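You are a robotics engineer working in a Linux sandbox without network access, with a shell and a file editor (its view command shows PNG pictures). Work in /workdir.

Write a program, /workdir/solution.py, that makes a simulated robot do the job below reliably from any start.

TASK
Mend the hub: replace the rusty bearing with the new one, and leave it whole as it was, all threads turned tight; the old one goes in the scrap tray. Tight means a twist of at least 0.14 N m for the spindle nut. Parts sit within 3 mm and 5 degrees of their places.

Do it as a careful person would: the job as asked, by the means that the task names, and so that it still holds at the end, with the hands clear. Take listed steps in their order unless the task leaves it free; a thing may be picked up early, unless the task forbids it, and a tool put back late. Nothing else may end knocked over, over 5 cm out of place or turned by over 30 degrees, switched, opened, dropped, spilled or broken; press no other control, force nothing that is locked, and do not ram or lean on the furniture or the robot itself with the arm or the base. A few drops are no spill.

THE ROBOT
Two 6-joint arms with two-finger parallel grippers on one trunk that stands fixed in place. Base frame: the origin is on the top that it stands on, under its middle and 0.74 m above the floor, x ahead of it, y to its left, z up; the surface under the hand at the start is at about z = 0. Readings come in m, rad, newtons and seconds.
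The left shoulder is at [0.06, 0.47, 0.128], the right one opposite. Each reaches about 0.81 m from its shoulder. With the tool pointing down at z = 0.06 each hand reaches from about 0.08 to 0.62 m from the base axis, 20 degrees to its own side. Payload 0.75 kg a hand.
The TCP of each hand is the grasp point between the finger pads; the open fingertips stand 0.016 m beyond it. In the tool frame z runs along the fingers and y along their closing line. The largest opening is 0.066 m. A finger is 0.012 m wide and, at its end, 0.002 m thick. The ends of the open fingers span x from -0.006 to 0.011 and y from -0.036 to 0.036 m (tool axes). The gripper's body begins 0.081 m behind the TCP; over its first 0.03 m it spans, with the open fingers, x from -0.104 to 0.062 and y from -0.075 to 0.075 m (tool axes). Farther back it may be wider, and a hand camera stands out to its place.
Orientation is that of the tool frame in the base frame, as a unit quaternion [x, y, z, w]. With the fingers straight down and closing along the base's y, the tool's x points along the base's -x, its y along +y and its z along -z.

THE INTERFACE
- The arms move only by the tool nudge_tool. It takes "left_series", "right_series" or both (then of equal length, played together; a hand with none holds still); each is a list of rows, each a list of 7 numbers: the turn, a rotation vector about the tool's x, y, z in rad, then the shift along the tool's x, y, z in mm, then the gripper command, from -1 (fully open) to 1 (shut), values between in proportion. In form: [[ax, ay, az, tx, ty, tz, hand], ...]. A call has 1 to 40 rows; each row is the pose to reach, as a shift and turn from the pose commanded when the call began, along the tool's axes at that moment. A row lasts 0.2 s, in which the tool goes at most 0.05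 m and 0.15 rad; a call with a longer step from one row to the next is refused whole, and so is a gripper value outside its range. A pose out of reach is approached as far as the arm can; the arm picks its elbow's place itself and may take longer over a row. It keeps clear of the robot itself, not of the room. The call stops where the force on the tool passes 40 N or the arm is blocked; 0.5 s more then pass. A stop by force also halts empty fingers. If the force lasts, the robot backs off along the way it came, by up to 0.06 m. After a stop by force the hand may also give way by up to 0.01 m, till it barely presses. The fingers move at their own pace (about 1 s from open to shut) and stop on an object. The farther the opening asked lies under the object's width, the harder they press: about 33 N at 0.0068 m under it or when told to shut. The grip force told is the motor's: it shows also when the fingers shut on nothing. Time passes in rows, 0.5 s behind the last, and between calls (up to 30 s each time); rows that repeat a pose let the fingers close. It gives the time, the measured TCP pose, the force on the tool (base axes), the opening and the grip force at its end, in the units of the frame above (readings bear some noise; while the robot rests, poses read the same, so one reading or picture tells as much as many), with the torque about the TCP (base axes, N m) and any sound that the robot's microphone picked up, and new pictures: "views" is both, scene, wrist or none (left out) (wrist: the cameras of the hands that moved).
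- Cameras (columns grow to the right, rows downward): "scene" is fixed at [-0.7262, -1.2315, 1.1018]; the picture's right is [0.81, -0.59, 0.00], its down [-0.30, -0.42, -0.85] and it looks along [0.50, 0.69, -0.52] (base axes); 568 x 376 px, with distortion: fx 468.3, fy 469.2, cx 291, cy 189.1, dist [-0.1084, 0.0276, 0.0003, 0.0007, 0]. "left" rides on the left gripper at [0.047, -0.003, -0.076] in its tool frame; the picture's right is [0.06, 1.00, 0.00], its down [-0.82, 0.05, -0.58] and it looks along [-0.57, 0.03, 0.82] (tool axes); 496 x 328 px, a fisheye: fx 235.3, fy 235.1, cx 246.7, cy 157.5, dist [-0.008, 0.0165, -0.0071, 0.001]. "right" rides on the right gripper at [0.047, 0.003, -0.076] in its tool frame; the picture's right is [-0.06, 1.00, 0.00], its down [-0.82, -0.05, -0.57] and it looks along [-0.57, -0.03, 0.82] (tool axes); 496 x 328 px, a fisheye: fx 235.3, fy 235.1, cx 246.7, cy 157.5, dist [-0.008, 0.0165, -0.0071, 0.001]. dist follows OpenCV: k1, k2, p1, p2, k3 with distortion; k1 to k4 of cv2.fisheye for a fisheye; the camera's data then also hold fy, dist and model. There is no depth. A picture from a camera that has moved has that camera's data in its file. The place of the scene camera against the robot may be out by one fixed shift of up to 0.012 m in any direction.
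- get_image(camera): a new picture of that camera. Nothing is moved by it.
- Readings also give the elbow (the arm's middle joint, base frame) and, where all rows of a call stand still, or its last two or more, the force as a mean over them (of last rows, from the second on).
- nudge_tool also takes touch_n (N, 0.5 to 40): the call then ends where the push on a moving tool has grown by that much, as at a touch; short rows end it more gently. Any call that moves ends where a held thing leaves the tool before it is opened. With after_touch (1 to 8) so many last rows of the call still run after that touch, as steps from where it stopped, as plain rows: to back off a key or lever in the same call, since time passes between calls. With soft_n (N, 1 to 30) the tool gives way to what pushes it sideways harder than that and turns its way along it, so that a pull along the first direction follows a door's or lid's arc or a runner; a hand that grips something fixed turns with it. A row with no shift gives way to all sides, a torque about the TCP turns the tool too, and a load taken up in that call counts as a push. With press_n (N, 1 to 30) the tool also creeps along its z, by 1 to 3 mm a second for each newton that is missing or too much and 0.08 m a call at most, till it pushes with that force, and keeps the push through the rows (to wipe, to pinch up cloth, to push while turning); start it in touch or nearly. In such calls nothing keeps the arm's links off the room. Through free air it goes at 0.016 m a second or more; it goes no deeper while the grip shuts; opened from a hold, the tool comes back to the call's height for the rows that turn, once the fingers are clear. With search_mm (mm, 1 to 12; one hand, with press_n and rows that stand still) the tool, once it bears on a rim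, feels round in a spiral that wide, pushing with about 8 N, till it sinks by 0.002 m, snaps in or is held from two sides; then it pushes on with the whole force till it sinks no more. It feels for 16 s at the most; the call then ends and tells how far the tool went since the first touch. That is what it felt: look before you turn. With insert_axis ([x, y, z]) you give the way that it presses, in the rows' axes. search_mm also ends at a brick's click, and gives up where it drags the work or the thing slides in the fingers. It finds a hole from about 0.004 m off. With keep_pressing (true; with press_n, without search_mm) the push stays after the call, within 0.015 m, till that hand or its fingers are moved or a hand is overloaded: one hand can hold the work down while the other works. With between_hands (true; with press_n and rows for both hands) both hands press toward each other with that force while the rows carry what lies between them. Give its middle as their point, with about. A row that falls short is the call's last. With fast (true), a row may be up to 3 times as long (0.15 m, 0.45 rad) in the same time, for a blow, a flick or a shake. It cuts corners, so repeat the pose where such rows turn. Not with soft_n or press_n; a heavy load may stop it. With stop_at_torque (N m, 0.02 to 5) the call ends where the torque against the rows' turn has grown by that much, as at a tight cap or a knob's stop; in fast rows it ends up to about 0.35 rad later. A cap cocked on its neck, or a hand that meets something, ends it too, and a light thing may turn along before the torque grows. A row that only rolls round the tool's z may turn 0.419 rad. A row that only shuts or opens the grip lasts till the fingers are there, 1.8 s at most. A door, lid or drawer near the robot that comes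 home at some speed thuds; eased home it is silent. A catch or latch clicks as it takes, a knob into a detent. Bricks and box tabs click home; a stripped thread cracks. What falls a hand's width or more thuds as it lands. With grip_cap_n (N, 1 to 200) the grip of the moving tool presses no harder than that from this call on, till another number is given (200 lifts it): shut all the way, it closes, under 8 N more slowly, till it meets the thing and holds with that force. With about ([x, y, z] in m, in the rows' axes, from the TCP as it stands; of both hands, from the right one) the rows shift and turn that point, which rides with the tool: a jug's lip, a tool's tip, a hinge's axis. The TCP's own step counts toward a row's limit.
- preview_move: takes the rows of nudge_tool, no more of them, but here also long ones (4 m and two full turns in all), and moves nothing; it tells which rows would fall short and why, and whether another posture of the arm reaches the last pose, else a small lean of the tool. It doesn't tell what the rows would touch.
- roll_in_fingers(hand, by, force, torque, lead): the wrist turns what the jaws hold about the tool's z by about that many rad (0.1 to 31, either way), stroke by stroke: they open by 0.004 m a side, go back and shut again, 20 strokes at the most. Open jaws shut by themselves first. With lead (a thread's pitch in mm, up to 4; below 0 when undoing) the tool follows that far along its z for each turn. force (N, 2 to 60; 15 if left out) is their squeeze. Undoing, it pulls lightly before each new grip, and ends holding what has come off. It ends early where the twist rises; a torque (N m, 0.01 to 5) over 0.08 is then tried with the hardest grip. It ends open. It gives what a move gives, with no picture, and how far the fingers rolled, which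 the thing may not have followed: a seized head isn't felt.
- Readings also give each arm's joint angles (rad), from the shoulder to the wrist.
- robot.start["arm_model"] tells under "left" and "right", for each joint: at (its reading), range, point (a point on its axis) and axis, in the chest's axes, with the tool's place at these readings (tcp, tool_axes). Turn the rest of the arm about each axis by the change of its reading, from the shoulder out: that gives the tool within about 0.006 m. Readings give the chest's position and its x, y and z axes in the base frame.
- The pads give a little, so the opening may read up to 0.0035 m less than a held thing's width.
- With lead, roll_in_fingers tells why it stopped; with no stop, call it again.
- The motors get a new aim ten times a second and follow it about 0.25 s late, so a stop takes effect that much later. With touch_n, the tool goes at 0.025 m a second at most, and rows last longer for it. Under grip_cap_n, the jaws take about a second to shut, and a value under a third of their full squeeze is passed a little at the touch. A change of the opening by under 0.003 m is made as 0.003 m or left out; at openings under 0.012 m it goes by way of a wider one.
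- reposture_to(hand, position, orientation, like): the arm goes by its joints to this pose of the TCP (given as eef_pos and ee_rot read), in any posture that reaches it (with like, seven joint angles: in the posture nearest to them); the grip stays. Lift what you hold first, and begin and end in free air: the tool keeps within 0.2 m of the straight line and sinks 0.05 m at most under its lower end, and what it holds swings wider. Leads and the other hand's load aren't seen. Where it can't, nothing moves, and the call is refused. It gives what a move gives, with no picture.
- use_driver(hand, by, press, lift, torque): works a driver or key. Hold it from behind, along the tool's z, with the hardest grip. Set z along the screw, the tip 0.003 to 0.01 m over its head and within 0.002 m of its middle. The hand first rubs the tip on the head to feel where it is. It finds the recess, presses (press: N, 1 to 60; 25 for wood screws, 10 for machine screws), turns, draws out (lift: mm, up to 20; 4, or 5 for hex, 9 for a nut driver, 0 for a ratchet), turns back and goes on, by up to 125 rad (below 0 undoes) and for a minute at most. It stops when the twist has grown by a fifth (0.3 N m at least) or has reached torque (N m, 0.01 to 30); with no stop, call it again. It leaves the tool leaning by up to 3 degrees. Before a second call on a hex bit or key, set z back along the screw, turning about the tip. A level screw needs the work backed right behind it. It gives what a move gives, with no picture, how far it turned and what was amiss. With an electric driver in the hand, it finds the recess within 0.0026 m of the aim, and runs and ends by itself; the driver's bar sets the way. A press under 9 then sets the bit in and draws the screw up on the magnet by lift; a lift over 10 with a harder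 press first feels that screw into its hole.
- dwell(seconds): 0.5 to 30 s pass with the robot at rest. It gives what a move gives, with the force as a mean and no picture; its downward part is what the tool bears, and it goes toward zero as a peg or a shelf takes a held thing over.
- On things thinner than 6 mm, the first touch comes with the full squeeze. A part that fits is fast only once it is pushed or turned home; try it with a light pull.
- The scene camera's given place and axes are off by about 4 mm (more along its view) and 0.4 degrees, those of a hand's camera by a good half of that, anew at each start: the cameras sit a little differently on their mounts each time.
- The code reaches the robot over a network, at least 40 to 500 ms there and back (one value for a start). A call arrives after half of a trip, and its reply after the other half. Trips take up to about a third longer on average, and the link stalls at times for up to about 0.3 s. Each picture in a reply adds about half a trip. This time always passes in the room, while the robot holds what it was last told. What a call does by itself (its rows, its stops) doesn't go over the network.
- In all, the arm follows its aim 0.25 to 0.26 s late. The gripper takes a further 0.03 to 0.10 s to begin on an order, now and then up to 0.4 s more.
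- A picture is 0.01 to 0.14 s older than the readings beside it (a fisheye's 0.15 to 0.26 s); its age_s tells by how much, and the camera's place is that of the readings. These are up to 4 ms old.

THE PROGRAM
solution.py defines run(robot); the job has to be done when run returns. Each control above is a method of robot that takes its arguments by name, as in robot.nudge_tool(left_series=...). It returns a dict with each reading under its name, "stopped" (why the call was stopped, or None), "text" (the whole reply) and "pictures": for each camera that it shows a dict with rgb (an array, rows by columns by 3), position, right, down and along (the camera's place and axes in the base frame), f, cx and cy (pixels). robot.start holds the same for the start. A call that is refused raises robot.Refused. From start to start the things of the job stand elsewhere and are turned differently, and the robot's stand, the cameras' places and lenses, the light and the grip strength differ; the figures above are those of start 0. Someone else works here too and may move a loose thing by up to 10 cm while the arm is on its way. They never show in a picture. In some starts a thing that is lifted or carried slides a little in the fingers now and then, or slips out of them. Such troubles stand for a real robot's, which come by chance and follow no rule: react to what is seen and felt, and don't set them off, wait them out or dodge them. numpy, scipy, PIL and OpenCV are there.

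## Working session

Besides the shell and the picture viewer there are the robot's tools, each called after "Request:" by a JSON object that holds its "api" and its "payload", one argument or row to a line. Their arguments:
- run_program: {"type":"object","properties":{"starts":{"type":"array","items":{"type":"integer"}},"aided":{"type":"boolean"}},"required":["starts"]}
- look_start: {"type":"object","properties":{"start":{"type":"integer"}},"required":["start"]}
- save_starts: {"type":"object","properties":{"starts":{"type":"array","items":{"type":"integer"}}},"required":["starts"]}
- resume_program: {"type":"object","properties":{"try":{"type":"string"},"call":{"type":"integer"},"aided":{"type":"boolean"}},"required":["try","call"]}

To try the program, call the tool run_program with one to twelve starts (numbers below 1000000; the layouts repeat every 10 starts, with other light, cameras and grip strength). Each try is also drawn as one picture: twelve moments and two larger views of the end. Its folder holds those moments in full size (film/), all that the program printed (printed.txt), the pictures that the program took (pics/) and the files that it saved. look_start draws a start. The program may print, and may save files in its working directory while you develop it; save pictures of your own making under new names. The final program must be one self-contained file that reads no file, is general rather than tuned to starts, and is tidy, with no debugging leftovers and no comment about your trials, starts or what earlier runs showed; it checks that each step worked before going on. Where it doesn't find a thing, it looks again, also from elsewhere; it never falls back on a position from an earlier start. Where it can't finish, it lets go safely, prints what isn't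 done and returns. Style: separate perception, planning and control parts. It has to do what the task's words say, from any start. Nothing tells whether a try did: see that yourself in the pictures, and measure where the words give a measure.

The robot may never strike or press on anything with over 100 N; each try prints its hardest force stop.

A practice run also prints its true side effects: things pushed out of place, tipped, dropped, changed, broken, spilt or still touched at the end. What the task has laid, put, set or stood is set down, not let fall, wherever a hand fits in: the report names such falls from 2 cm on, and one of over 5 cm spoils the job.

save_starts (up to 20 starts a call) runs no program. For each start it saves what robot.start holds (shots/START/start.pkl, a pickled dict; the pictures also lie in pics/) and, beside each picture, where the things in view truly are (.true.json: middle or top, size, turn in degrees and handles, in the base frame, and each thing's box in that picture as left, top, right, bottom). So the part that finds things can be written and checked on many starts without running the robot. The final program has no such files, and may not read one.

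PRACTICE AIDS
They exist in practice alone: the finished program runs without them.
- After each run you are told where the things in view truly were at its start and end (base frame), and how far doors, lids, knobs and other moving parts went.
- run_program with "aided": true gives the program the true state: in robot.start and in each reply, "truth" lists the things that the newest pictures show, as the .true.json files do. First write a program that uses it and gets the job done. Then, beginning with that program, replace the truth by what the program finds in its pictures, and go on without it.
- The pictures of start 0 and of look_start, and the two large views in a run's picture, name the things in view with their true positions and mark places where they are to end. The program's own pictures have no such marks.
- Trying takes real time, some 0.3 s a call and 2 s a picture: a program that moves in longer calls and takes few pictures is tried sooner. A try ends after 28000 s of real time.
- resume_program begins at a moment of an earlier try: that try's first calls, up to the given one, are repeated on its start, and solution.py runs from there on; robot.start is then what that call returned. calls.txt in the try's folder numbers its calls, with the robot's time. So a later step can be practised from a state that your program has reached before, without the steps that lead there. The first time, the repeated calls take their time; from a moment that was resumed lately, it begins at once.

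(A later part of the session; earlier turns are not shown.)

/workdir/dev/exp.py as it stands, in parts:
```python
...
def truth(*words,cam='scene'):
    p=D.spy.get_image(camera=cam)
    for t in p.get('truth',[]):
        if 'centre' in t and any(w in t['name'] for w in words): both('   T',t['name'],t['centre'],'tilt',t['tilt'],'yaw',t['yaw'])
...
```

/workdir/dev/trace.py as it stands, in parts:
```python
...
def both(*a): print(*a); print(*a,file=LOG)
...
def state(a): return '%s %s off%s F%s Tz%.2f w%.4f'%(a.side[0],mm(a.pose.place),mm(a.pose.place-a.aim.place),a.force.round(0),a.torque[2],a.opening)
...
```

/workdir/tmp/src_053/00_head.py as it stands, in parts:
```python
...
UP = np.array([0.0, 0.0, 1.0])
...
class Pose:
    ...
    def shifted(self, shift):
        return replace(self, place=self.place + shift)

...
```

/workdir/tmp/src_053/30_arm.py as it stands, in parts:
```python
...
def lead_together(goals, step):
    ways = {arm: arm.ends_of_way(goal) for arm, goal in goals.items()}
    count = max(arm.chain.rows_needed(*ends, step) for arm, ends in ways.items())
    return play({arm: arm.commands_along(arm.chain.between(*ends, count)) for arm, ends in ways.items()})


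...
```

```bash
cd /workdir && ls runs | tr '\n' ' ' && echo && for d in runs/039* runs/05[1-4]*; do echo "$d: $(grep -h Mishap $d/printed.txt $d/trace.txt 2>/dev/null | sort | uniq -c | tr '\n' ';' | cut -c1-250)"; done
```

```text
002_start1 003_start0 004_start0 005_start0 006_start0 007_start0 007_start2 007_start7 008_start0 009_start0 010_start0 011_start0 012_start0 013_start0 014_start0 015_start0 016_start0 017_start0 018_start0 019_start0 020_start0 021_start0 022_start0 023_start0 024_start0 025_start0 026_start0 027_start0 028_start0 029_start0 030_start0 030_start1 030_start2 030_start3 030_start7 030_start8 031_start2 032_start3 033_start0 033_start18 033_start3 033_start5 034_start0 034_start18 034_start3 034_start5 035_start3 035_start5 036_start0 036_start3 037_start0 038_start0 038_start1 038_start2 038_start3 038_start4 038_start5 038_start6 038_start7 038_start8 038_start9 039_start10 039_start11 039_start12 039_start13 039_start14 039_start15 039_start16 039_start17 039_start19 039_start20 039_start21 039_start22 040_start10 041_start19 042_start10 043_start19 044_start20 045_start19 046_start21 047_start20 048_start11 049_start22 050_start20 051_start10 051_start14 052_start10 052_start14 053_start10 053_start14 053_start15 053_start16 053_start19 053_start21 054_start0 054_start4 054_start5 054_start6 054_start7 054_start8 
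runs/039_start10: 
runs/039_start11: 
runs/039_start12: 
runs/039_start13: 
runs/039_start14: 
runs/039_start15: 
runs/039_start16: 
runs/039_start17: 
runs/039_start19: 
runs/039_start20: 
runs/039_start21: 
runs/039_start22: 
runs/051_start10: 
runs/051_start14: 
runs/052_start10:       1  306 Mishap: the rusty bearing does not come up.;      1  340 Mishap: the left hand does not get to its place.;      1  366 Mishap: the left hand does not get to its place.;      1  400 Mishap: the left hand does not get to its place.;      1
runs/052_start14:       1  496 Mishap: the outer bearing is not in its place.;      1  615 Mishap: the outer bearing is not in its place.;      1  709 Mishap: the fingers do not find the outer bearing.;      1  765 Mishap: the left hand does not get to its place.;    
runs/053_start10:       1  149 Mishap: the left arm was stopped on its way: stopped in row 5 (left hand): the held thing left the tool; the commanded pose is now the measured one.;      1  539 Mishap: the nut is not where it was.;      1  551 Mishap: the nut is not wh
runs/053_start14: 
runs/053_start15:       1  243 Mishap: a stud of the hub is not in the fingers.;      1  305 Mishap: the hub is not to be seen.;      1  365 Mishap: the hub is not to be seen.;      1  425 Mishap: the hub is not to be seen.;      1  484 Mishap: the hub is not to be se
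runs/053_start16: 
runs/053_start19:       1  220 Mishap: a stud of the hub is not in the fingers.;      1  259 Mishap: the fingers do not find the outer bearing.;      1  284 Mishap: the fingers do not find the outer bearing.;      1  308 Mishap: the fingers do not find the outer beari
runs/053_start21:       1  223 Mishap: a stud of the hub is not in the fingers.;      1  261 Mishap: the fingers do not find the outer bearing.;      1  281 Mishap: the fingers do not find the outer bearing.;      1  302 Mishap: the fingers do not find the outer beari
runs/054_start0:       1  227 Mishap: a stud of the hub is not in the fingers.;      1  314 Mishap: the hub is not to be seen.;      1  362 Mishap: the hub is not to be seen.;      1  410 Mishap: the hub is not to be seen.;      1  458 Mishap: the hub is not to be se
runs/054_start4:       1  250 Mishap: a stud of the hub is not in the fingers.;      1  332 Mishap: the hub is not to be seen.;      1  378 Mishap: the hub is not to be seen.;      1  424 Mishap: the hub is not to be seen.;      1  471 Mishap: the hub is not to be se
runs/054_start5:       1  252 Mishap: a stud of the hub is not in the fingers.;      1  355 Mishap: the hub is not to be seen.;      1  407 Mishap: the hub is not to be seen.;      1  470 Mishap: the hub is not to be seen.;      1  535 Mishap: the hub is not to be se
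runs/054_start6:       1  258 Mishap: a stud of the hub is not in the fingers.;      1 258 Mishap: a stud of the hub is not in the fingers.;
runs/054_start7:       1  233 Mishap: a stud of the hub is not in the fingers.;      1  300 Mishap: a stud of the hub is not in the fingers.;      1  420 Mishap: the left hand does not get to its place.;      1 233 Mishap: a stud of the hub is not in the fingers.;   
runs/054_start8:       1  199 Mishap: the washer slipped from the fingers.;      1  237 Mishap: the left arm was stopped on its way: stopped in row 7 (left hand): the held thing left the tool; the commanded pose is now the measured one.;      1  309 Mishap: a stud of
```

```bash
cd /workdir && cat dev/trace.py dev/sab.py dev/build.py dev/exp.py
```

```text
# ===== development tracing (not part of the final program) =====
import pickle, io, base64, zlib, traceback, functools, json
np.set_printoptions(precision=4, suppress=True, linewidth=220)
class D:
    calls=0; truth={}; job=None; last=None; log=[]; depth=0; pic=None; wrench=[]
def mm(v): return np.round(np.asarray(v)*1000,1)
LOG=open('trace.txt','w',buffering=1)
def say(*a): print('%4d'%D.calls,' '*D.depth,*a,file=LOG)
def both(*a): print(*a); print(*a,file=LOG)
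D.known={}
def watch():
    for n,t in D.truth.items():
        o=D.known.get(n)
        if o is None or norm(np.subtract(t['centre'],o['centre']))>0.0015 or abs(t['tilt']-o['tilt'])>2 or ('hub' in n or 'tray' in n) and abs(wrap(t['yaw']-o['yaw'],360))>1.5:
            if o is not None: say('W',n,t['centre'],'tilt',t['tilt'],'yaw',t['yaw'],'was',o['centre'],o['yaw'])
            D.known[n]=t
class Spy:
    def __init__(s,robot): s.robot=robot; s.start=robot.start; s.Refused=robot.Refused
    def __getattr__(s,name):
        f=getattr(s.robot,name)
        def call(**kw):
            r=f(**kw); D.calls+=1
            if r.get('truth') and r.get('pictures'): D.truth={t['name']:t for t in r['truth'] if 'centre' in t}; watch()
            if r.get('pictures'): D.pic=D.calls
            ex=[l for l in r['text'].split('\n') if not l.startswith(('left','right','chest','time')) and 'stops so' not in l and not l.startswith('stopped') and l.strip()]
            if name!='get_image' and (ex or r['stopped']): say('!!',r['stopped'],*[e[:260] for e in ex])
            return r
        return call
class _P(pickle.Pickler):
    def persistent_id(s,o):
        if isinstance(o,Spy): return 'robot'
        if isinstance(o,type) and globals().get(o.__name__) is o and o.__module__==Pose.__module__: return o.__name__
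        if isinstance(o,Part): return [k for k,v in globals().items() if v is o][0]
class _U(pickle.Unpickler):
    def persistent_load(s,k): return D.spy if k=='robot' else globals()[k]
NAMES={'cap':'red grease cap','nut':'spindle nut','washer':'spindle washer','outer bearing':'small outer bearing','hub':'four-stud hub','spacer':'bearing spacer','rusty bearing':'rusty bearing','new bearing':'new bearing'}
def brief(x):
    if isinstance(x,Pose): return 'P(%s tilt %.1f yaw %.0f s%.2f)'%(mm(x.place),np.degrees(min(x.tilt,np.pi-x.tilt)),np.degrees(x.yaw),x.score)
    if isinstance(x,Part): return x.name
    if isinstance(x,Arm): return x.side
    if isinstance(x,np.ndarray): return str(mm(x).tolist()) if x.size<8 else 'arr'
    if isinstance(x,(float,np.floating)): return '%.4g'%x
    if isinstance(x,(tuple,list)): return '('+' '.join(brief(v) for v in x[:4])+')'
    if isinstance(x,dict): return '{'+' '.join(brief(k)+':'+brief(v) for k,v in x.items())+'}'
    if isinstance(x,(View,Shape,Part)): return ''
    return str(x)
def state(a): return '%s %s off%s F%s Tz%.2f w%.4f'%(a.side[0],mm(a.pose.place),mm(a.pose.place-a.aim.place),a.force.round(0),a.torque[2],a.opening)
def near_truth(p):
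    out=[]
    for n,t in D.truth.items():
        foot=np.array(t['centre'])-[0,0,t['size'][2]/2]
        if norm(foot-p.place)<0.022 and 'tray' not in n: out.append('%s d%s t%s y%s'%(n[-12:],mm(p.place-foot),t['tilt'],t['yaw']))
    return ' | '.join(out)
def traced(owner,name,kind):
    f=owner[name] if isinstance(owner,dict) else getattr(owner,name)
    @functools.wraps(f)
    def g(*a,**k):
        if kind=='job': say('>',name,*[brief(x)[:70] for x in a[1:]]); D.depth+=1
        if kind=='fit': D.fitting=getattr(D,'fitting',0)+1
        c0=D.calls
        try: r=f(*a,**k)
        finally:
            if kind=='job': D.depth-=1
            if kind=='fit': D.fitting-=1
        if kind=='job' and r is not None: say('<',name,brief(r))
        if kind=='arm': say('.',name,'n%d'%(D.calls-c0),brief(r) if r is not None else '',state(a[0]))
        if kind=='both': say('.',name,'n%d'%(D.calls-c0),brief(r) if r is not None else '',*[state(x) for x in D.job.hands])
        if kind=='step' and (len(a[0])>1 or max(norm(x.aim.place-x.pose.place) for x in a[0])<0.06) and a[1]<0.0045: say('  ..',*[state(x) for x in a[0]])
        if kind=='fit' and not D.fitting:
            p=best_of(r) if isinstance(r,list) else r
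            if isinstance(p,Pose):
                say('~',name,'pic',D.pic,brief(p),near_truth(p))
                if isinstance(a[0],View): D.log.append(dict(pic=D.pic,name=name,camera=vars(a[0].camera),pose=vars(p),args=[(vars(x) if isinstance(x,(Pose,Shape)) else x.name if isinstance(x,Part) else x) for x in a[1:] if not isinstance(x,np.ndarray)],usable=np.packbits(a[0].usable>0)))
        return r
    if isinstance(owner,dict): owner[name]=g
    else: setattr(owner,name,g)
QUIET={'over_spindle','check_hold','load_height','holds','between_pads','steps','travel','carry','move','grip','places','foot','holding','way_to','nearest','hand_for','attempt','examine_at','free_hands','let_down','clear','stop','release'}
for _c in (Hand,HubCarrier,Scout,Job):
    for _n,_f in list(vars(_c).items()):
        if callable(_f) and not _n.startswith('_') and _n not in QUIET and _n!='searches': traced(_c,_n,'job')
traced(globals(),'find_changes','job'); traced(HubCarrier,'move','both'); traced(HubCarrier,'grip','job'); traced(Planner,'grasp','job')
for _n in('unscrew','tighten','screw_on','press_on','slide_on'): traced(globals(),_n,'job')
_print=print
def print(*a,**k):
    if 'file' not in k and str(a[0]).startswith(('Mishap','Not done')): _print('%4d'%D.calls,*a,file=LOG); _print(D.calls,*a)
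    else: _print(*a,**k)
for _n in('settle','lower','jaws','roll'): traced(Arm,_n,'arm')
for _n in('fit','fit_hub','fit_fixture','find_capped_hub','find_upright','find_tray','fit_twice','fit_held'): traced(globals(),_n,'fit')
traced(globals(),'lead_together','step')
def go(job,first):
    try:
        for i,(words,step,part) in enumerate(job.steps()):
            if i<first: continue
            if i>LAST: break
            with open('state_%02d.pkl'%i,'wb') as f: _P(f).dump((i,D.calls,job))
            print('=== step',i,'after call',D.calls,words,file=LOG)
            job.attempt(step,part)
        else: job.stop()
        both('=== finished',D.calls)
    except Trouble as t:
        both('=== TROUBLE',i,D.calls,t); job.stop()
    except Exception: both('=== CRASH',traceback.format_exc())
    finally: pickle.dump(D.log,open('fits.pkl','wb'))
def run(robot):
    D.spy=Spy(robot); first=0
    arm_sabotage(SAB.get('*') or SAB.get(sab_key(robot),[]))
    if RESUME:
        first,D.calls,job=_U(io.BytesIO(zlib.decompress(base64.b64decode(RESUME)))).load()
    else: job=Job(D.spy)
    D.job=job; go(job,first)

# ===== deliberate drops, to practise the recoveries (development only) =====
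def sab_key(robot): return '%.3f'%robot.start['left_eef_pos'][1]+'%.3f'%robot.start['right_eef_pos'][2]
def arm_sabotage(items):
    for it in items:
        if it[0]=='hub':
            def mk(n,side,frac):
                inner=HubCarrier.move; cnt=[0]
                def move(self,places,rounds=1):
                    cnt[0]+=1
                    if cnt[0]==n:
                        inner(self,self.places()+frac*(places-self.places()))
                        h=self.hands[side] if side in(0,1) else D.job.near if side=='near' else D.job.near.partner
                        both('   SAB hub',h.side,'foot',mm(self.foot())); h.jaws(0.04); self.check_hold()
                    return inner(self,places,rounds)
                HubCarrier.move=move
            mk(*it[1:])
        else:
            def mk(name,nth,rel,lean,yaw):
                inner=Hand.draw_up; cnt=[0]
                def draw_up(self):
                    inner(self)
                    if self.load.part.name==name:
                        cnt[0]+=1
                        if cnt[0]==nth:
                            p=self.bench.axis+np.array(rel)*[1,self.outward,1]
                            self.travel(self.load.hand_over(p,self.chain.facing(p)+yaw,lean),0.003)
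                            both('   SAB drop',name,mm(p)); self.jaws(0.066); self.jaws(0.0); self.check_hold()
                Hand.draw_up=draw_up
            mk(*it)
"""build.py [final | dev [LAST] | resume RUN STEP [LAST]]"""
import sys,glob,base64,zlib,re
src=''.join(open(f).read() for f in sorted(glob.glob('/workdir/src/*.py'))); a=sys.argv[1:]
if a[0]!='final':
    resume=None; last=int(a[1]) if a[0]=='dev' and len(a)>1 else int(a[3]) if len(a)>3 else 99
    if a[0]=='resume':
        resume=base64.b64encode(zlib.compress(open(f'/workdir/runs/{a[1]}/state_{int(a[2]):02d}.pkl','rb').read())).decode()
        print([l for l in open(f'/workdir/runs/{a[1]}/trace.txt') if l.startswith(f'=== step {a[2]} ')])
    src+=open('/workdir/dev/trace.py').read()+open('/workdir/dev/sab.py').read()+f'\nRESUME={resume!r}\nLAST={last}\n'
    import os,pickle
    sab=eval(os.environ.get('SAB','{}')); keys={}
    for s,v in sab.items():
        if s=='*': keys[s]=v; continue
        S=pickle.load(open(f'/workdir/shots/{s}/start.pkl','rb')); keys['%.3f'%S['left_eef_pos'][1]+'%.3f'%S['right_eef_pos'][2]]=v
    src+=f'SAB={keys!r}\n'
open('/workdir/solution.py','w').write(src); compile(src,'s','exec'); print('built',len(src.split('\n')),'lines')
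import dis,builtins,types
g={'__name__':'x'}; plain=''.join(open(f).read() for f in sorted(glob.glob('/workdir/src/*.py'))); code=compile(plain,'s','exec'); exec(code,g)
def walk(c):
    yield c
    for k in c.co_consts:
        if isinstance(k,types.CodeType): yield from walk(k)
used={i.argval for c in walk(code) for i in dis.get_instructions(c) if i.opname in('LOAD_GLOBAL','LOAD_NAME')}
attrs={i.argval for c in walk(code) for i in dis.get_instructions(c) if i.opname in('LOAD_ATTR','LOAD_METHOD')}
glob_={i.argval for c in walk(code) for i in dis.get_instructions(c) if i.opname=='LOAD_GLOBAL'}
print('undefined',[n for n in glob_ if n not in g and not hasattr(builtins,n)],'unused',[n for n in g if n not in used and not n.startswith('__') and n!='run'],
  [f'{k}.{n}' for k,c in g.items() if isinstance(c,type) and c.__module__=='x' for n in vars(c) if not n.startswith('__') and n not in attrs],
  'long',[i+1 for i,l in enumerate(plain.split('\n')) if len(l)>120])
"""exp.py RUN STEP FILE : program = src + trace + FILE (defines exp(job)); job state from step STEP, arms re-read from robot.start"""
import sys,glob,base64,zlib
src=''.join(open(f).read() for f in sorted(glob.glob('/workdir/src/*.py'))); a=sys.argv[1:]
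resume=base64.b64encode(zlib.compress(open(f'/workdir/runs/{a[0]}/state_{int(a[1]):02d}.pkl','rb').read())).decode()
src+=open('/workdir/dev/trace.py').read()+f'\nRESUME={resume!r}\nLAST=99\n'+open(a[2]).read()+'''
def truth(*words,cam='scene'):
    p=D.spy.get_image(camera=cam)
    for t in p.get('truth',[]):
        if 'centre' in t and any(w in t['name'] for w in words): both('   T',t['name'],t['centre'],'tilt',t['tilt'],'yaw',t['yaw'])
def run(robot):
    D.spy=Spy(robot)
    first,D.calls,job=_U(io.BytesIO(zlib.decompress(base64.b64decode(RESUME)))).load()
    D.job=job
    for a in job.hands:
        a.read(robot.start); a.anchor(); a.jaw=1.0 if robot.start[a.side+'_grasp_force']>10 else float(np.clip(1-2*a.opening/FULL_OPENING,-1,1))
    try: exp(job)
    except Exception: both('=== CRASH',traceback.format_exc())
'''
open('/workdir/solution.py','w').write(src); compile(src,'s','exec')
```

```bash
cd /workdir && for r in 053_start19 053_start21 053_start15 054_start7; do echo "== $r"; n=$(grep -n Mishap runs/$r/trace.txt | head -1 | cut -d: -f1); sed -n "$((n-14)),$((n+1))p" runs/$r/trace.txt | cut -c1-260; done
```

```text
== 053_start19
 205    . settle n2  r [103.9   5.9 165.5] off[-0.   2.  -0.5] F[1. 0. 5.] Tz0.17 w0.0660
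 206    ~ fit_hub pic 206 P([139.2  43.1  40.2] tilt 0.8 yaw -53 s0.52) our-stud hub d[-0.8 -7.9  0.2] t0 y-91.0
 207    . settle n1  l [175.7  87.3 120.9] off[0.  1.4 0. ] F[ 0. -2.  7.] Tz-0.12 w0.0235
 208    ~ fit_hub pic 208 P([139.9  46.2  39.3] tilt 1.1 yaw -43 s0.52) our-stud hub d[-0.1 -4.8 -0.7] t0 y-91.0
 209    . settle n1  r [102.3   7.3 123.3] off[ 1.6 -0.9  1.3] F[2. 2. 5.] Tz0.16 w0.0242
 210    ~ fit_hub pic 210 P([141.   43.7  40.4] tilt 0.4 yaw -55 s0.49) our-stud hub d[ 1.  -7.3  0.4] t0 y-91.0
 211    . settle n1  l [176.   87.2  91.5] off[ 0.4 -0.   0.4] F[ 0. -1.  6.] Tz-0.19 w0.0235
 215    . settle n4  r [99.8 10.1 91.5] off[-0.1  0.5 -0.3] F[-0. -1.  4.] Tz0.09 w0.0242
 216    . jaws n1  l [176.1  88.4  89.2] off[ 0.5  1.2 -1.9] F[-1.  4.  5.] Tz-0.11 w0.0110
 217    . jaws n1  r [101.4   9.9  91. ] off[ 1.5  0.3 -0.8] F[-1. -3.  5.] Tz-0.12 w0.0110
 217   > to_bench
 218    . move n1  l [173.7  89.6  91.3] off[-2.4  1.2 -7.9] F[ -1.  -1. -15.] Tz0.18 w0.0110 r [102.3   8.1  93.2] off[ 0.9 -1.8 -7.8] F[  0.   1. -12.] Tz-0.19 w0.0110
 219    . move n1  l [175.6  89.3 109.4] off[ -2.9   2.1 -12.7] F[ -2.  -1. -17.] Tz0.05 w0.0110 r [102.9   8.4 110.9] off[  2.4  -3.3 -12.9] F[  1.   0. -14.] Tz-0.23 w0.0110
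 220    !! stopped in row 6 (right hand): the held thing left the tool; the commanded pose is now the measured one
 220 Mishap: a stud of the hub is not in the fingers.
 220  > recover hub
== 053_start21
 208    ~ fit_hub pic 208 P([135.6 -54.8  40.3] tilt 0.5 yaw -46 s0.62) our-stud hub d[-4.4 -3.8  0.3] t0 y-89.0
 210    . settle n2  r [175.6 -91.7 166.9] off[0.7 0.6 0.9] F[1. 1. 5.] Tz0.11 w0.0655
 211    ~ fit_hub pic 211 P([134.7 -56.1  39.2] tilt 0.3 yaw -41 s0.60) our-stud hub d[-5.3 -5.1 -0.8] t0 y-89.0
 212    . settle n1  l [100.3 -13.  122.4] off[-1.2  0.6  0.7] F[-0. -2.  5.] Tz-0.07 w0.0238
 213    ~ fit_hub pic 213 P([136.  -54.4  40.2] tilt 0.7 yaw -47 s0.60) our-stud hub d[-4.  -3.4  0.2] t0 y-89.0
 214    . settle n1  r [173.7 -95.  120.9] off[-0.6 -0.6  0.6] F[0. 2. 6.] Tz0.09 w0.0243
 215    ~ fit_hub pic 215 P([133.7 -55.8  39.3] tilt 0.2 yaw -43 s0.50) our-stud hub d[-6.3 -4.8 -0.7] t0 y-89.0
 217    . settle n2  l [103.1 -12.5  91.4] off[ 0.6  0.4 -0.3] F[-0. -2.  5.] Tz-0.07 w0.0238
 219    . settle n2  r [172.2 -95.2  89.7] off[-0.2  0.4 -0.8] F[1. 1. 6.] Tz0.12 w0.0243
 220    . jaws n1  l [102.9 -11.6  89.8] off[ 0.4  1.3 -1.9] F[-1.  6.  5.] Tz0.06 w0.0112
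 221    . jaws n1  r [172.4 -95.   89.3] off[-0.   0.6 -1.2] F[3. 0. 8.] Tz0.19 w0.0112
 221   > to_bench
 222    . move n1  l [103.7  -9.7  91.8] off[ 0.8  1.9 -8. ] F[  1.  -1. -15.] Tz-0.08 w0.0112 r [169.9 -97.   90.4] off[-2.5 -2.  -8.9] F[  0.   5. -14.] Tz-0.07 w0.0112
 223    !! stopped in row 6 (left hand): the held thing left the tool; the commanded pose is now the measured one
 223 Mishap: a stud of the hub is not in the fingers.
 223  > recover hub
== 053_start15
 228    ~ fit_hub pic 228 P([139.   50.4  40.7] tilt 0.9 yaw -45 s0.42) our-stud hub d[-1.  -1.6  0.7] t0 y-90.0
 229    . settle n1  r [109.5   9.2 121.4] off[ 0.4 -0.  -0.8] F[-0.  1.  6.] Tz0.08 w0.0235
 230    ~ fit_hub pic 230 P([140.5  53.1  40.5] tilt 0.1 yaw -41 s0.45) our-stud hub d[0.5 1.1 0.5] t0 y-90.0
 231    . settle n1  l [176.7  90.9  91.2] off[ 0.2 -0.  -0.8] F[ 0. -2.  6.] Tz-0.18 w0.0238
 235    . settle n4  r [108.4   9.   91.5] off[ 0.8 -0.  -0.1] F[0. 2. 5.] Tz0.08 w0.0235
 236    . jaws n1  l [176.5  91.1  89.9] off[ 0.   0.2 -2.1] F[ 1. -1.  7.] Tz-0.22 w0.0110
 237    . jaws n1  r [105.8   7.9  89.9] off[-1.8 -1.1 -1.7] F[-3. -3.  6.] Tz0.01 w0.0110
 237   > to_bench
 238    . move n1  l [175.6  92.9  92.2] off[-0.9  1.8 -7.7] F[  2.  -6. -13.] Tz0.04 w0.0110 r [107.7   6.5  92.3] off[ 1.9 -1.4 -7.6] F[ -0.  -1. -14.] Tz0.00 w0.0112
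 239    . move n1  l [175.8  92.9 110.6] off[ -1.8   3.3 -12. ] F[  0.  -0. -18.] Tz0.03 w0.0110 r [107.7   6.7 109.5] off[  4.   -2.3 -13. ] F[  3.   0. -14.] Tz-0.10 w0.0112
 240    . move n1  l [176.5  92.2 139.6] off[ -2.1   4.1 -12.3] F[  1.   1. -16.] Tz-0.15 w0.0110 r [106.7   7.3 138.1] off[  5.2  -2.6 -14.8] F[  2.   0. -15.] Tz-0.11 w0.0110
 241    . move n1  l [177.2  90.2 165.8] off[ -1.6   2.9 -11.4] F[  0.   0. -17.] Tz-0.10 w0.0110 r [104.4   8.6 164.9] off[  4.   -1.6 -14.8] F[  2.   1. -14.] Tz-0.12 w0.0110
 242    . move n1  l [177.3  89.8 190. ] off[ -0.9   1.5 -11.3] F[  0.  -1. -15.] Tz-0.07 w0.0110 r [104.    8.6 189.4] off[  2.3  -0.8 -15.3] F[  1.   2. -15.] Tz-0.01 w0.0110
 243    !! stopped in row 7 (right hand): the held thing left the tool; the commanded pose is now the measured one
 243 Mishap: a stud of the hub is not in the fingers.
 243  > recover hub
== 054_start7
 213    ~ fit_hub pic 213 P([139.   49.7  40.2] tilt 0.4 yaw 41 s0.58) our-stud hub d[-1.  -0.3  0.2] t0 y-94.0
 218    . settle n5  r [105.2   8.7 166.5] off[ 1.5 -0.4  0.6] F[0. 1. 6.] Tz0.04 w0.0660
 219    ~ fit_hub pic 219 P([140.5  51.3  40.5] tilt 0.2 yaw 42 s0.49) our-stud hub d[0.5 1.3 0.5] t0 y-94.0
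 220    . settle n1  l [179.7  87.2 121. ] off[ 1.  -0.4 -0.5] F[ 1. -2.  7.] Tz-0.11 w0.0242
 221    ~ fit_hub pic 221 P([139.1  49.4  40.4] tilt 0.4 yaw 41 s0.51) our-stud hub d[-0.9 -0.6  0.4] t0 y-94.0
 222    . settle n1  r [105.   12.6 121.2] off[ 1.1  0.7 -0.4] F[1. 3. 5.] Tz0.07 w0.0246
 223    ~ fit_hub pic 223 P([139.8  51.6  41.1] tilt 0.6 yaw 42 s0.44) our-stud hub d[-0.2  1.6  1.1] t0 y-94.0
 224    . settle n1  l [178.2  89.   93.1] off[-0.2  1.   1.5] F[ 1. -1.  6.] Tz-0.16 w0.0242
 229    . settle n5  r [102.   13.6  94.9] off[-1.3  0.9  2.2] F[0. 1. 4.] Tz-0.07 w0.0246
 230    . jaws n1  l [178.1  89.9  90.2] off[-0.3  1.9 -1.4] F[1. 3. 6.] Tz-0.16 w0.0113
 231    . jaws n1  r [103.   13.2  94.2] off[-0.3  0.5  1.5] F[2. 3. 6.] Tz0.08 w0.0110
 231   > to_bench
 232    . move n1  l [176.3  89.9  93.3] off[-1.8  0.  -6.9] F[ -0.  -1. -16.] Tz0.07 w0.0110 r [103.3  11.1  96.9] off[ 0.3 -2.1 -7.3] F[  2.  -4. -13.] Tz0.01 w0.0110
 233    !! stopped in row 5 (right hand): the held thing left the tool; the commanded pose is now the measured one
 233 Mishap: a stud of the hub is not in the fingers.
 233  > recover hub
```

```bash
cd /workdir && ls tmp/src_038 && grep -n "def grip" -A22 tmp/src_038/*.py | cut -c1-170 | head -120; grep -n "def jaws" -B4 -A6 tmp/src_038/30_arm.py; grep -n "class HubCarrier" -A95 tmp/src_038/4*.py | cut -d- -f3- | cut -c1-150
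```

```text
00_head.py
10_view.py
11_hand.py
12_parts.py
13_find.py
20_plan.py
30_arm.py
40_job.py
tmp/src_038/40_job.py:401:    def grip_hub(self, hub):
tmp/src_038/40_job.py-402-        seen = dict.fromkeys(self.arms, hub)
tmp/src_038/40_job.py-403-        for arm in self.arms:
tmp/src_038/40_job.py-404-            if arm.pose.place[2] < 0.28:
tmp/src_038/40_job.py-405-                self.stand_by(arm)
tmp/src_038/40_job.py-406-        for above, radius in ((0.075, 0.02), (0.03, 0.005), (0.0, 0.0)):
tmp/src_038/40_job.py-407-            for arm in self.arms:
tmp/src_038/40_job.py-408-                arm.set_jaws(FULL_OPENING if above > 0.05 else STUD_OPENING)
tmp/src_038/40_job.py-409-                arm.settle(stud_grasp(arm, seen[arm], self.hub_plan.angle).shifted(above * UP),
tmp/src_038/40_job.py-410-                           0.002 if above else 0.001, 0.03 if above else 0.01)
tmp/src_038/40_job.py-411-                if above:
tmp/src_038/40_job.py-412-                    pose = fit_hub(arm.look(), Pose(seen[arm].place), radius, 0.003 + 0.4 * radius)
tmp/src_038/40_job.py-413-                    if pose.score < SEEN:
tmp/src_038/40_job.py-414-                        raise Trouble("the hub is not to be seen")
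tmp/src_038/40_job.py-415-                    seen[arm] = arm.levelled(pose)
tmp/src_038/40_job.py-416-        for arm in self.arms:
tmp/src_038/40_job.py-417-            arm.jaws(0.0)
tmp/src_038/40_job.py-418-            arm.anchor()
tmp/src_038/40_job.py-419-        self.check_studs()
tmp/src_038/40_job.py-420-        return {arm: stud_grasp(arm, seen[arm], self.hub_plan.angle).place - arm.pose.place for arm in self.arms}
tmp/src_038/40_job.py-421-
tmp/src_038/40_job.py-422-    def check_studs(self):
tmp/src_038/40_job.py-423-        if any(abs(arm.opening - HUB.width) > 0.004 for arm in self.arms):
189-
190-    def set_jaws(self, opening):
191-        self.jaw = float(np.clip(1 - 2 * opening / FULL_OPENING, -1, 1))
192-
193:    def jaws(self, opening):
194-        self.set_jaws(opening)
195-        self.call([[0.0] * 6 + [self.jaw]] * 2)
196-
197-    def lower(self, z, step=0.004):
198-        """Go straight down to a height; True if the hand comes to bear on something before."""
199-        return lower_together([self], self.aim.place[2] - z, step)
```

```bash
cd /workdir && for r in 038_start7 039_start15 039_start21; do echo "== $r"; ls runs/$r | tr '\n' ' '; f=runs/$r/trace.txt; [ -f $f ] || f=runs/$r/printed.txt; n=$(grep -n "HubCarrier\|lift_hub\|remove_hub\|lift_off" $f | head -1 | cut -d: -f1); echo $n; sed -n "$((n+8)),$((n+30))p" $f | cut -c1-230; done
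```

```text
== 038_start7
calls.txt film film.png fits.pkl pics printed.txt solution.py state_00.pkl state_01.pkl state_02.pkl state_03.pkl state_04.pkl state_05.pkl state_06.pkl state_07.pkl state_08.pkl state_09.pkl state_10.pkl state_11.pkl state_12.pkl 206
 200    > spotted (   ) new bearing
 200     ~ find_loose pic 200 P([245.6 -59.9  -1.1] tilt 0.0 yaw -0 s0.57) new bearing d[-1.4  2.1 -1.1] t0 y151.0
 200     ~ find_loose pic 200 P([362.  238.6   0.7] tilt 0.0 yaw -0 s0.35) 
 200     ~ find_loose pic 200 P([249.2 -58.4  -0.5] tilt 0.0 yaw 0 s0.59) new bearing d[ 2.2  3.6 -0.5] t0 y151.0
 200     ~ find_loose pic 200 P([-137.3 -335.4    0.4] tilt 0.0 yaw -0 s0.16) 
 200    < spotted P([249.2 -58.4   0. ] tilt 0.0 yaw 0 s0.00)
 200    > plan_hub
 200   > lift_hub
 200    > grip_hub P([139.6  50.6  40. ] tilt 0.0 yaw 44 s0.00)
 203     . settle n3  l [176.6  90.9 166. ] off[-0.5 -0.5  0. ] F[ 2. -0.  5.] Tz-0.10 w0.0660
 204     ~ fit_hub pic 204 P([139.3  50.9  41.4] tilt 0.5 yaw -45 s0.58) our-stud hub d[-0.7 -0.1  1.4] t0 y-90.0
 207     . settle n3  r [102.2  10.5 164.5] off[-1.4  0.3 -1.3] F[-2. -3.  2.] Tz-0.05 w0.0660
 208     ~ fit_hub pic 208 P([139.7  52.3  40. ] tilt 0.3 yaw -45 s0.51) our-stud hub d[-0.3  1.3  0. ] t0 y-90.0
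 209     . settle n1  l [177.1  90.  123.7] off[ 1.  -1.2  1. ] F[ 0. -2.  7.] Tz-0.15 w0.0237
 210     ~ fit_hub pic 210 P([139.1  50.6  41.3] tilt 0.7 yaw -45 s0.50) our-stud hub d[-0.9 -0.4  1.3] t0 y-90.0
 211     . settle n1  r [105.1  10.9 121.4] off[-0.2  0.1  0.2] F[-0.  2.  5.] Tz0.05 w0.0239
 212     ~ fit_hub pic 212 P([139.4  52.2  40.4] tilt 0.7 yaw -44 s0.44) our-stud hub d[-0.6  1.2  0.4] t0 y-90.0
 214     . settle n2  l [175.5  91.9  92.4] off[-0.6  0.2  0.1] F[ 1. -2.  6.] Tz-0.17 w0.0237
 216     . settle n2  r [105.   10.4  92.4] off[-0.  -1.   0.2] F[-0.  2.  6.] Tz0.10 w0.0239
 217     . jaws n1  l [176.   93.   90.8] off[-0.1  1.3 -1.5] F[1. 0. 8.] Tz-0.18 w0.0110
 218     . jaws n1  r [105.5  10.3  91.5] off[ 0.5 -1.1 -0.7] F[0. 0. 8.] Tz0.07 w0.0113
 218    < grip_hub {left:[0.1, -1.7, 1.8] right:[-0.6, 0.9, 0.5]}
 219    . carry n1  l [173.5  94.   92.9] off[-2.5  1.  -7.9] F[ -2.  -4. -17.] Tz0.18 w0.0110 r [107.    7.5  92.2] off[ 1.5 -2.8 -9.3] F[  1.   3. -14.] Tz0.02 w0.0113
== 039_start15
calls.txt film film.png fits.pkl pics printed.txt solution.py state_00.pkl state_01.pkl state_02.pkl state_03.pkl state_04.pkl state_05.pkl state_06.pkl state_07.pkl state_08.pkl state_09.pkl state_10.pkl trace.txt 241
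 225    > spotted (   ) new bearing
 225     ~ find_loose pic 225 P([ 294.1 -119.    -1.1] tilt 0.0 yaw 0 s0.36) new bearing d[15.1 11.  -1.1] t0 y-111.0
 225     ~ find_loose pic 225 P([327.   88.7   0.6] tilt 0.0 yaw 0 s0.34) 
 225     ~ find_loose pic 225 P([ 285.9 -127.1   -0.6] tilt 0.0 yaw -0 s0.58) new bearing d[ 6.9  2.9 -0.6] t0 y-111.0
 225     ~ find_loose pic 225 P([ 271.8 -129.5   -1.2] tilt 0.0 yaw -0 s0.67) new bearing d[-7.2  0.5 -1.2] t0 y-111.0
 225    < spotted P([ 271.8 -129.5    0. ] tilt 0.0 yaw -0 s0.00)
 225    > plan_hub
 225   > lift_hub
 225    > grip_hub P([141.6  49.5  40. ] tilt 0.0 yaw -43 s0.00)
 228     . settle n3  l [177.7  92.8 166.4] off[ 0.6  1.  -0. ] F[ 2. -1.  6.] Tz-0.09 w0.0660
 229     ~ fit_hub pic 229 P([140.5  50.7  40.1] tilt 0.7 yaw -44 s0.55) our-stud hub d[ 0.5 -1.3  0.1] t0 y-90.0
 231     . settle n2  r [108.8   7.6 167.4] off[0.9 0.9 1.4] F[1. 2. 6.] Tz0.05 w0.0658
 232     ~ fit_hub pic 232 P([141.   53.   40.5] tilt 0.5 yaw -44 s0.52) our-stud hub d[1.  1.  0.5] t0 y-90.0
 233     . settle n1  l [177.6  92.  121.4] off[ 0.7  0.9 -0.2] F[ 2. -1.  6.] Tz-0.14 w0.0235
 234     ~ fit_hub pic 234 P([138.7  49.9  40.9] tilt 0.9 yaw -45 s0.43) our-stud hub d[-1.3 -2.1  0.9] t0 y-90.0
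 235     . settle n1  r [106.8  11.  122.1] off[-1.1  0.4  0.4] F[1. 2. 5.] Tz0.02 w0.0245
 236     ~ fit_hub pic 236 P([140.1  53.4  41. ] tilt 0.5 yaw -43 s0.44) our-stud hub d[0.1 1.4 1. ] t0 y-90.0
 237     . settle n1  l [175.9  90.3  91.7] off[-0.4 -0.3 -0.3] F[0. 1. 4.] Tz-0.08 w0.0235
 238     . settle n1  r [106.9  11.4  92.6] off[-0.1  0.5  0.2] F[-1.  2.  5.] Tz0.08 w0.0245
 239     . jaws n1  l [175.   90.6  90.6] off[-1.3 -0.  -1.4] F[-2.  3.  4.] Tz0.04 w0.0110
 240     . jaws n1  r [106.6  10.2  91.7] off[-0.4 -0.7 -0.7] F[-1. -6.  2.] Tz-0.04 w0.0110
 240    < grip_hub {left:[1.3, 0.0, 1.4] right:[0.4, 0.7, 0.7]}
 241    . carry n1  l [172.6  91.7  92.6] off[-2.4  1.1 -8. ] F[  1.  -6. -14.] Tz0.15 w0.0110 r [107.8   8.2  93.7] off[ 1.2 -2.  -8. ] F[  1.   1. -13.] Tz0.00 w0.0112
== 039_start21
calls.txt film film.png fits.pkl pics printed.txt solution.py state_00.pkl state_01.pkl state_02.pkl state_03.pkl state_04.pkl state_05.pkl state_06.pkl state_07.pkl trace.txt 215
 198    > spotted (   ) new bearing
 198     ~ find_loose pic 198 P([204.2 222.   -0.1] tilt 0.0 yaw 0 s0.29) 
 198     ~ find_loose pic 198 P([194.8 103.9  -0.3] tilt 0.0 yaw -0 s0.29) 
 198     ~ find_loose pic 198 P([  26.7 -181.3    0.5] tilt 0.0 yaw -0 s0.65) new bearing d[-0.3 -5.3  0.5] t0 y-72.0
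 198     ~ find_loose pic 198 P([  20.4 -185.8    0.3] tilt 0.0 yaw -0 s0.58) new bearing d[-6.6 -9.8  0.3] t0 y-72.0
 198    < spotted P([  26.7 -181.3    0. ] tilt 0.0 yaw -0 s0.00)
 198    > plan_hub
 198   > lift_hub
 198    > grip_hub P([136.2 -53.   40. ] tilt 0.0 yaw -42 s0.00)
 200     . settle n2  l [ 98.9 -14.5 167.2] off[-0.4 -1.1  1.2] F[-0. -1.  5.] Tz-0.04 w0.0661
 201     ~ fit_hub pic 201 P([136.1 -54.8  39.6] tilt 0.6 yaw 43 s0.64) our-stud hub d[-3.9 -2.8 -0.4] t0 y-90.0
 203     . settle n2  r [176.1 -90.8 166.1] off[1.1 1.7 0.1] F[1. 2. 5.] Tz0.09 w0.0655
 204     ~ fit_hub pic 204 P([135.1 -56.5  39. ] tilt 0.3 yaw -41 s0.58) our-stud hub d[-4.9 -4.5 -1. ] t0 y-90.0
 205     . settle n1  l [102.7 -13.1 123.1] off[0.3 0.  2.1] F[ 0. -2.  4.] Tz-0.04 w0.0241
 206     ~ fit_hub pic 206 P([136.1 -54.5  39.4] tilt 0.8 yaw 43 s0.60) our-stud hub d[-3.9 -2.5 -0.6] t0 y-90.0
 207     . settle n1  r [175.6 -94.9 121. ] off[ 1.5 -0.   0.8] F[1. 1. 6.] Tz0.10 w0.0238
 208     ~ fit_hub pic 208 P([134.4 -56.2  39.6] tilt 0.3 yaw -43 s0.52) our-stud hub d[-5.6 -4.2 -0.4] t0 y-90.0
 210     . settle n2  l [102.9 -12.   91.3] off[-0.5  0.7  0.7] F[ 2. -2.  5.] Tz-0.03 w0.0241
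 211     . settle n1  r [172.7 -95.9  90.5] off[ 0.6  0.5 -0.4] F[2. 3. 5.] Tz0.13 w0.0238
 212     . jaws n1  l [102.6 -11.2  90.2] off[-0.8  1.5 -0.4] F[1. 2. 5.] Tz-0.01 w0.0112
 213     . jaws n1  r [172.5 -96.3  89.4] off[ 0.4  0.1 -1.5] F[-0.  1.  4.] Tz-0.02 w0.0112
 213    < grip_hub {left:[0.3, -1.4, 0.9] right:[-0.4, -0.1, 1.5]}
 214    . carry n1  l [104.2  -8.7  91.3] off[ 1.6  2.5 -8.9] F[  1.  -1. -12.] Tz-0.05 w0.0112 r [169.3 -98.4  90.7] off[-3.2 -2.1 -8.7] F[ -0.   5. -17.] Tz-0.14 w0.0112
```

```bash
cd /workdir && for r in 053_start19 053_start21 054_start7; do echo "== $r"; n=$(grep -n Mishap runs/$r/trace.txt | head -1 | cut -d: -f1); sed -n "$((n+1)),$((n+10))p" runs/$r/trace.txt | cut -c1-260; done; sed -n 228,236p runs/054_start7/calls.txt | cut -c1-300; echo; grep -n Mishap -B12 -A3 runs/054_start8/trace.txt | cut -c1-230 | head -60
```

```text
== 053_start19
 220  > recover hub
 220   > free_hands
 220    > let_down
 220     > clear
 221      . ease n1  r [ 97.3  12.  151.3] off[0.1 0.  0.1] F[-0. -3. -2.] Tz-0.10 w0.0000
 222     < clear False
 223       .. l [173.6  89.7 117.8] off[-0.5 -0.1 -5.5] F[-0. -5. -3.] Tz-0.06 w0.0110
 224       .. l [173.2  90.3 114.5] off[-0.9  0.5 -4.8] F[-0. -2. -1.] Tz-0.06 w0.0110
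 225       .. l [172.9  90.3 109.7] off[-1.2  0.5 -5.6] F[-1. -5. -2.] Tz0.02 w0.0110
 226       .. l [172.7  90.6 106.1] off[-1.4  0.8 -5.2] F[-0. -5. -2.] Tz0.02 w0.0110
== 053_start21
 223  > recover hub
 223   > free_hands
 223    > let_down
 223     > clear
 224      . ease n1  l [102.1 -13.4 123.4] off[ 0.  -0.1  0.1] F[-0.  3. -2.] Tz0.03 w0.0000
 225     < clear False
 226       .. r [168.2 -98.   94.1] off[-1.3 -0.1 -5.4] F[-1.  4. -0.] Tz0.09 w0.0112
 227       .. r [168.8 -98.   92.7] off[-0.7 -0.1 -2.8] F[1. 2. 4.] Tz0.16 w0.0110
 228       .. r [169.5 -98.3  90.2] off[ 0.  -0.4 -1.3] F[-0. -0.  6.] Tz0.19 w0.0110
 229       .. r [170.1 -97.7  89.5] off[0.6 0.2 2. ] F[-1. -2. 12.] Tz0.24 w0.0110
== 054_start7
 233  > recover hub
 235   > swing_down left
 236     .. l [174.1  93.1  96.8] off[-1.4  0.7 -3.5] F[-2. -0.  2.] Tz-0.20 w0.0110
 237     .. l [174.6  93.3  94. ] off[-0.9  0.9 -2.3] F[ 1. -0.  5.] Tz-0.14 w0.0110
 238     .. l [175.5  94.   91.7] off[ 0.   1.6 -0.6] F[ 1.  2. 10.] Tz-0.27 w0.0110
 239     .. l [176.2  92.5  91.5] off[0.7 0.1 3.2] F[-1.  6. 13.] Tz-0.31 w0.0110
 240     .. l [177.   91.   90.9] off[ 1.5 -1.4  6.6] F[ 1.  4. 16.] Tz-0.35 w0.0110
 241     .. l [177.8  90.1  90.3] off[ 2.3 -2.3 10. ] F[ 0.  6. 19.] Tz-0.26 w0.0113
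 243   . jaws n1  l [177.4  89.6  90.8] off[-0.4 -0.5  0.5] F[ 0. -0.  0.] Tz-0.06 w0.0242
 246   . jaws n1  l [177.7  90.9 146.4] off[ 0.3 -0.3  0.1] F[-2. -1. -1.] Tz0.12 w0.0301
228 465.5 s nudge_tool
229 468.1 s nudge_tool
230 469.6 s nudge_tool
231 471.0 s nudge_tool
232 472.6 s nudge_tool
233 474.7 s nudge_tool
234 476.7 s nudge_tool
235 478.9 s nudge_tool
236 480.4 s nudge_tool

196- 191       .. l [133.8  41.2 133.6] off[ 0.3 -0.6  2.6] F[-0. -2.  6.] Tz0.05 w0.0357
197- 192       .. l [133.9  40.5 130.3] off[ 0.4 -1.3  2.3] F[-0. -2.  6.] Tz0.01 w0.0357
198- 193       .. l [133.8  41.3 127.1] off[ 0.3 -0.5  2.1] F[ 1. -3.  6.] Tz0.00 w0.0357
199- 194       .. l [134.   41.1 124.7] off[ 0.5 -0.7  2.7] F[-1. -3.  6.] Tz0.04 w0.0357
200- 195       .. l [133.6  40.6 123. ] off[ 0.1 -1.2  4. ] F[-1. -3. 11.] Tz-0.03 w0.0354
201- 196       .. l [133.7  40.4 123. ] off[ 0.2 -1.4  7. ] F[-1. -3. 17.] Tz0.08 w0.0354
202- 196     . lower n6 True l [133.7  40.4 123. ] off[ 0.2 -1.4  7. ] F[-1. -3. 17.] Tz0.08 w0.0354
203- 197    < reach_seat P([133.1  44.2 106. ] tilt 0.0 yaw 0 s0.00)
204- 198    . jaws n1  l [134.   39.9 125.1] off[ 0.3 -0.5  2.1] F[-2. 10.  1.] Tz-0.04 w0.0304
205- 198    > draw_up
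206- 199     !! stopped in row 3 (left hand): the held thing left the tool; the commanded pose is now the measured one
207- 199       .. l [133.8  39.3 127.4] off[0. 0. 0.] F[-1.  7. -5.] Tz0.03 w0.0174
208: 199 Mishap: the washer slipped from the fingers.
209- 199  > recover washer
210- 201   . jaws n1  l [133.8  39.2 127.4] off[ 0.  -0.1  0. ] F[ 0.  1. -2.] Tz-0.04 w0.0232
211- 203   > locate washer
--
233- 227    . jaws n1  l [133.8  40.1 123.6] off[ 0.1 -0.2  0.6] F[-0. -2.  1.] Tz0.00 w0.0304
234- 227    > draw_up
235- 228       .. l [134.3  39.9 126.1] off[ 0.5 -0.2 -1.5] F[-1.  2. -7.] Tz-0.02 w0.0304
236- 229       .. l [134.4  40.  129. ] off[ 0.6 -0.1 -2.6] F[ 0.  0. -7.] Tz0.01 w0.0304
237- 230       .. l [134.2  40.3 132.9] off[ 0.4  0.2 -2.7] F[-1. -0. -8.] Tz0.02 w0.0304
238- 231       .. l [134.2  40.  136.7] off[ 0.4 -0.1 -2.9] F[-0.  0. -7.] Tz0.02 w0.0304
239- 232     > gauge
240- 233      W spindle washer [0.141, 0.049, 0.136] tilt 0 yaw -76.0 was [0.14, 0.05, 0.108] -90.0
241- 233      ~ fit_held pic 233 P([134.   43.7 135. ] tilt 0.2 yaw -0 s0.51) indle washer d[-7.  -5.3  0.5] t0 y-76.0
242- 233   > park
243- 233    > set_down [-20.0, 200.0, 0.0]
244- 237     !! stopped in row 7 (left hand): the held thing left the tool; the commanded pose is now the measured one
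245: 237 Mishap: the left arm was stopped on its way: stopped in row 7 (left hand): the held thing left the tool; the commanded pose is now the measured one.
246- 237  > recover washer
247- 240   > locate washer
248- 240    > examine washer (P([133.1  44.2 106. ] tilt 0.0 yaw 0 s0.00) P([132.8  44.2 109. ] til 0.01 0.005
--
287- 298    ~ fit_hub pic 298 P([133.3  44.5  40.3] tilt 0.5 yaw 45 s0.45) our-stud hub d[-6.7 -5.5  0.3] t0 y-90.0
288- 299    . settle n1  l [172.8  85.   91.9] off[ 0.4 -0.3  1. ] F[ 1. -2.  6.] Tz-0.13 w0.0244
289- 302    . settle n3  r [99.4  4.  91.5] off[ 0.6  0.2 -0.4] F[1. 1. 6.] Tz0.11 w0.0241
290- 303    . jaws n1  l [173.3  86.5  89.5] off[ 0.9  1.2 -1.4] F[ 1. -1.  6.] Tz-0.20 w0.0113
291- 304    . jaws n1  r [98.9  3.5 90.6] off[ 0.1 -0.3 -1.3] F[-1. -4.  5.] Tz0.04 w0.0113
292- 304   > to_bench
293- 305    . move n1  l [169.3  88.1  90.7] off[-4.   1.6 -8.8] F[ -2.  -4. -16.] Tz0.10 w0.0110 r [99.8  0.6 91.1] off[ 0.9 -2.9 -9.5] F[  1.   1. -16.] Tz0.04 w0.0113
294- 306    . move n1  l [170.9  88.  109.8] off[ -6.5   2.9 -13.5] F[ -4.  -1. -16.] Tz-0.08 w0.0110 r [100.5   1.4 109.6] off[  2.6  -4.8 -15.5] F[  2.   1. -15.] Tz-0.14 w0.0113
295- 307    . move n1  l [174.7  86.2 139.6] off[ -5.2   2.5 -13.4] F[ -2.  -1. -16.] Tz-0.08 w0.0113 r [ 99.8   4.9 139.4] off[  3.6  -3.3 -16.7] F[  3.   1. -16.] Tz-0.10 w0.0110
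296- 308    . move n1  l [174.   85.3 166.3] off[ -4.2   1.6 -11.6] F[ -1.  -1. -14.] Tz-0.04 w0.0113 r [ 98.8   4.3 166.2] off[  3.2  -2.8 -16.1] F[  3.   1. -16.] Tz-0.01 w0.0110
297-   SAB hub left foot [133.4  44.  116.2]
298- 309    . jaws n1  l [175.   84.5 175.3] off[-3.2  0.8 -2.6] F[ 1. -2. -6.] Tz-0.08 w0.0403
299: 309 Mishap: a stud of the hub is not in the fingers.
300- 309  > recover hub
301- 310   > swing_down right
302- 311     .. r [ 96.6   5.5 166.7] off[-2.2  1.2  4.5] F[ 2.  5. -2.] Tz0.07 w0.0113
```

```bash
cd /workdir && cat > tmp/e_slip.py <<'EOF'
def exp(job):
    H=job.hands
    for h in H: both(state(h))
    for k in range(16):
        ok=lead_together({h:h.aim.shifted(0.004*UP) for h in H},0.008)
        both(k,ok,*[state(h) for h in H])
        if not ok: break
    truth('hub','bearing')
EOF
python3 dev/exp.py 054_start7 9 tmp/e_slip.py
```

```text
(no output)
```

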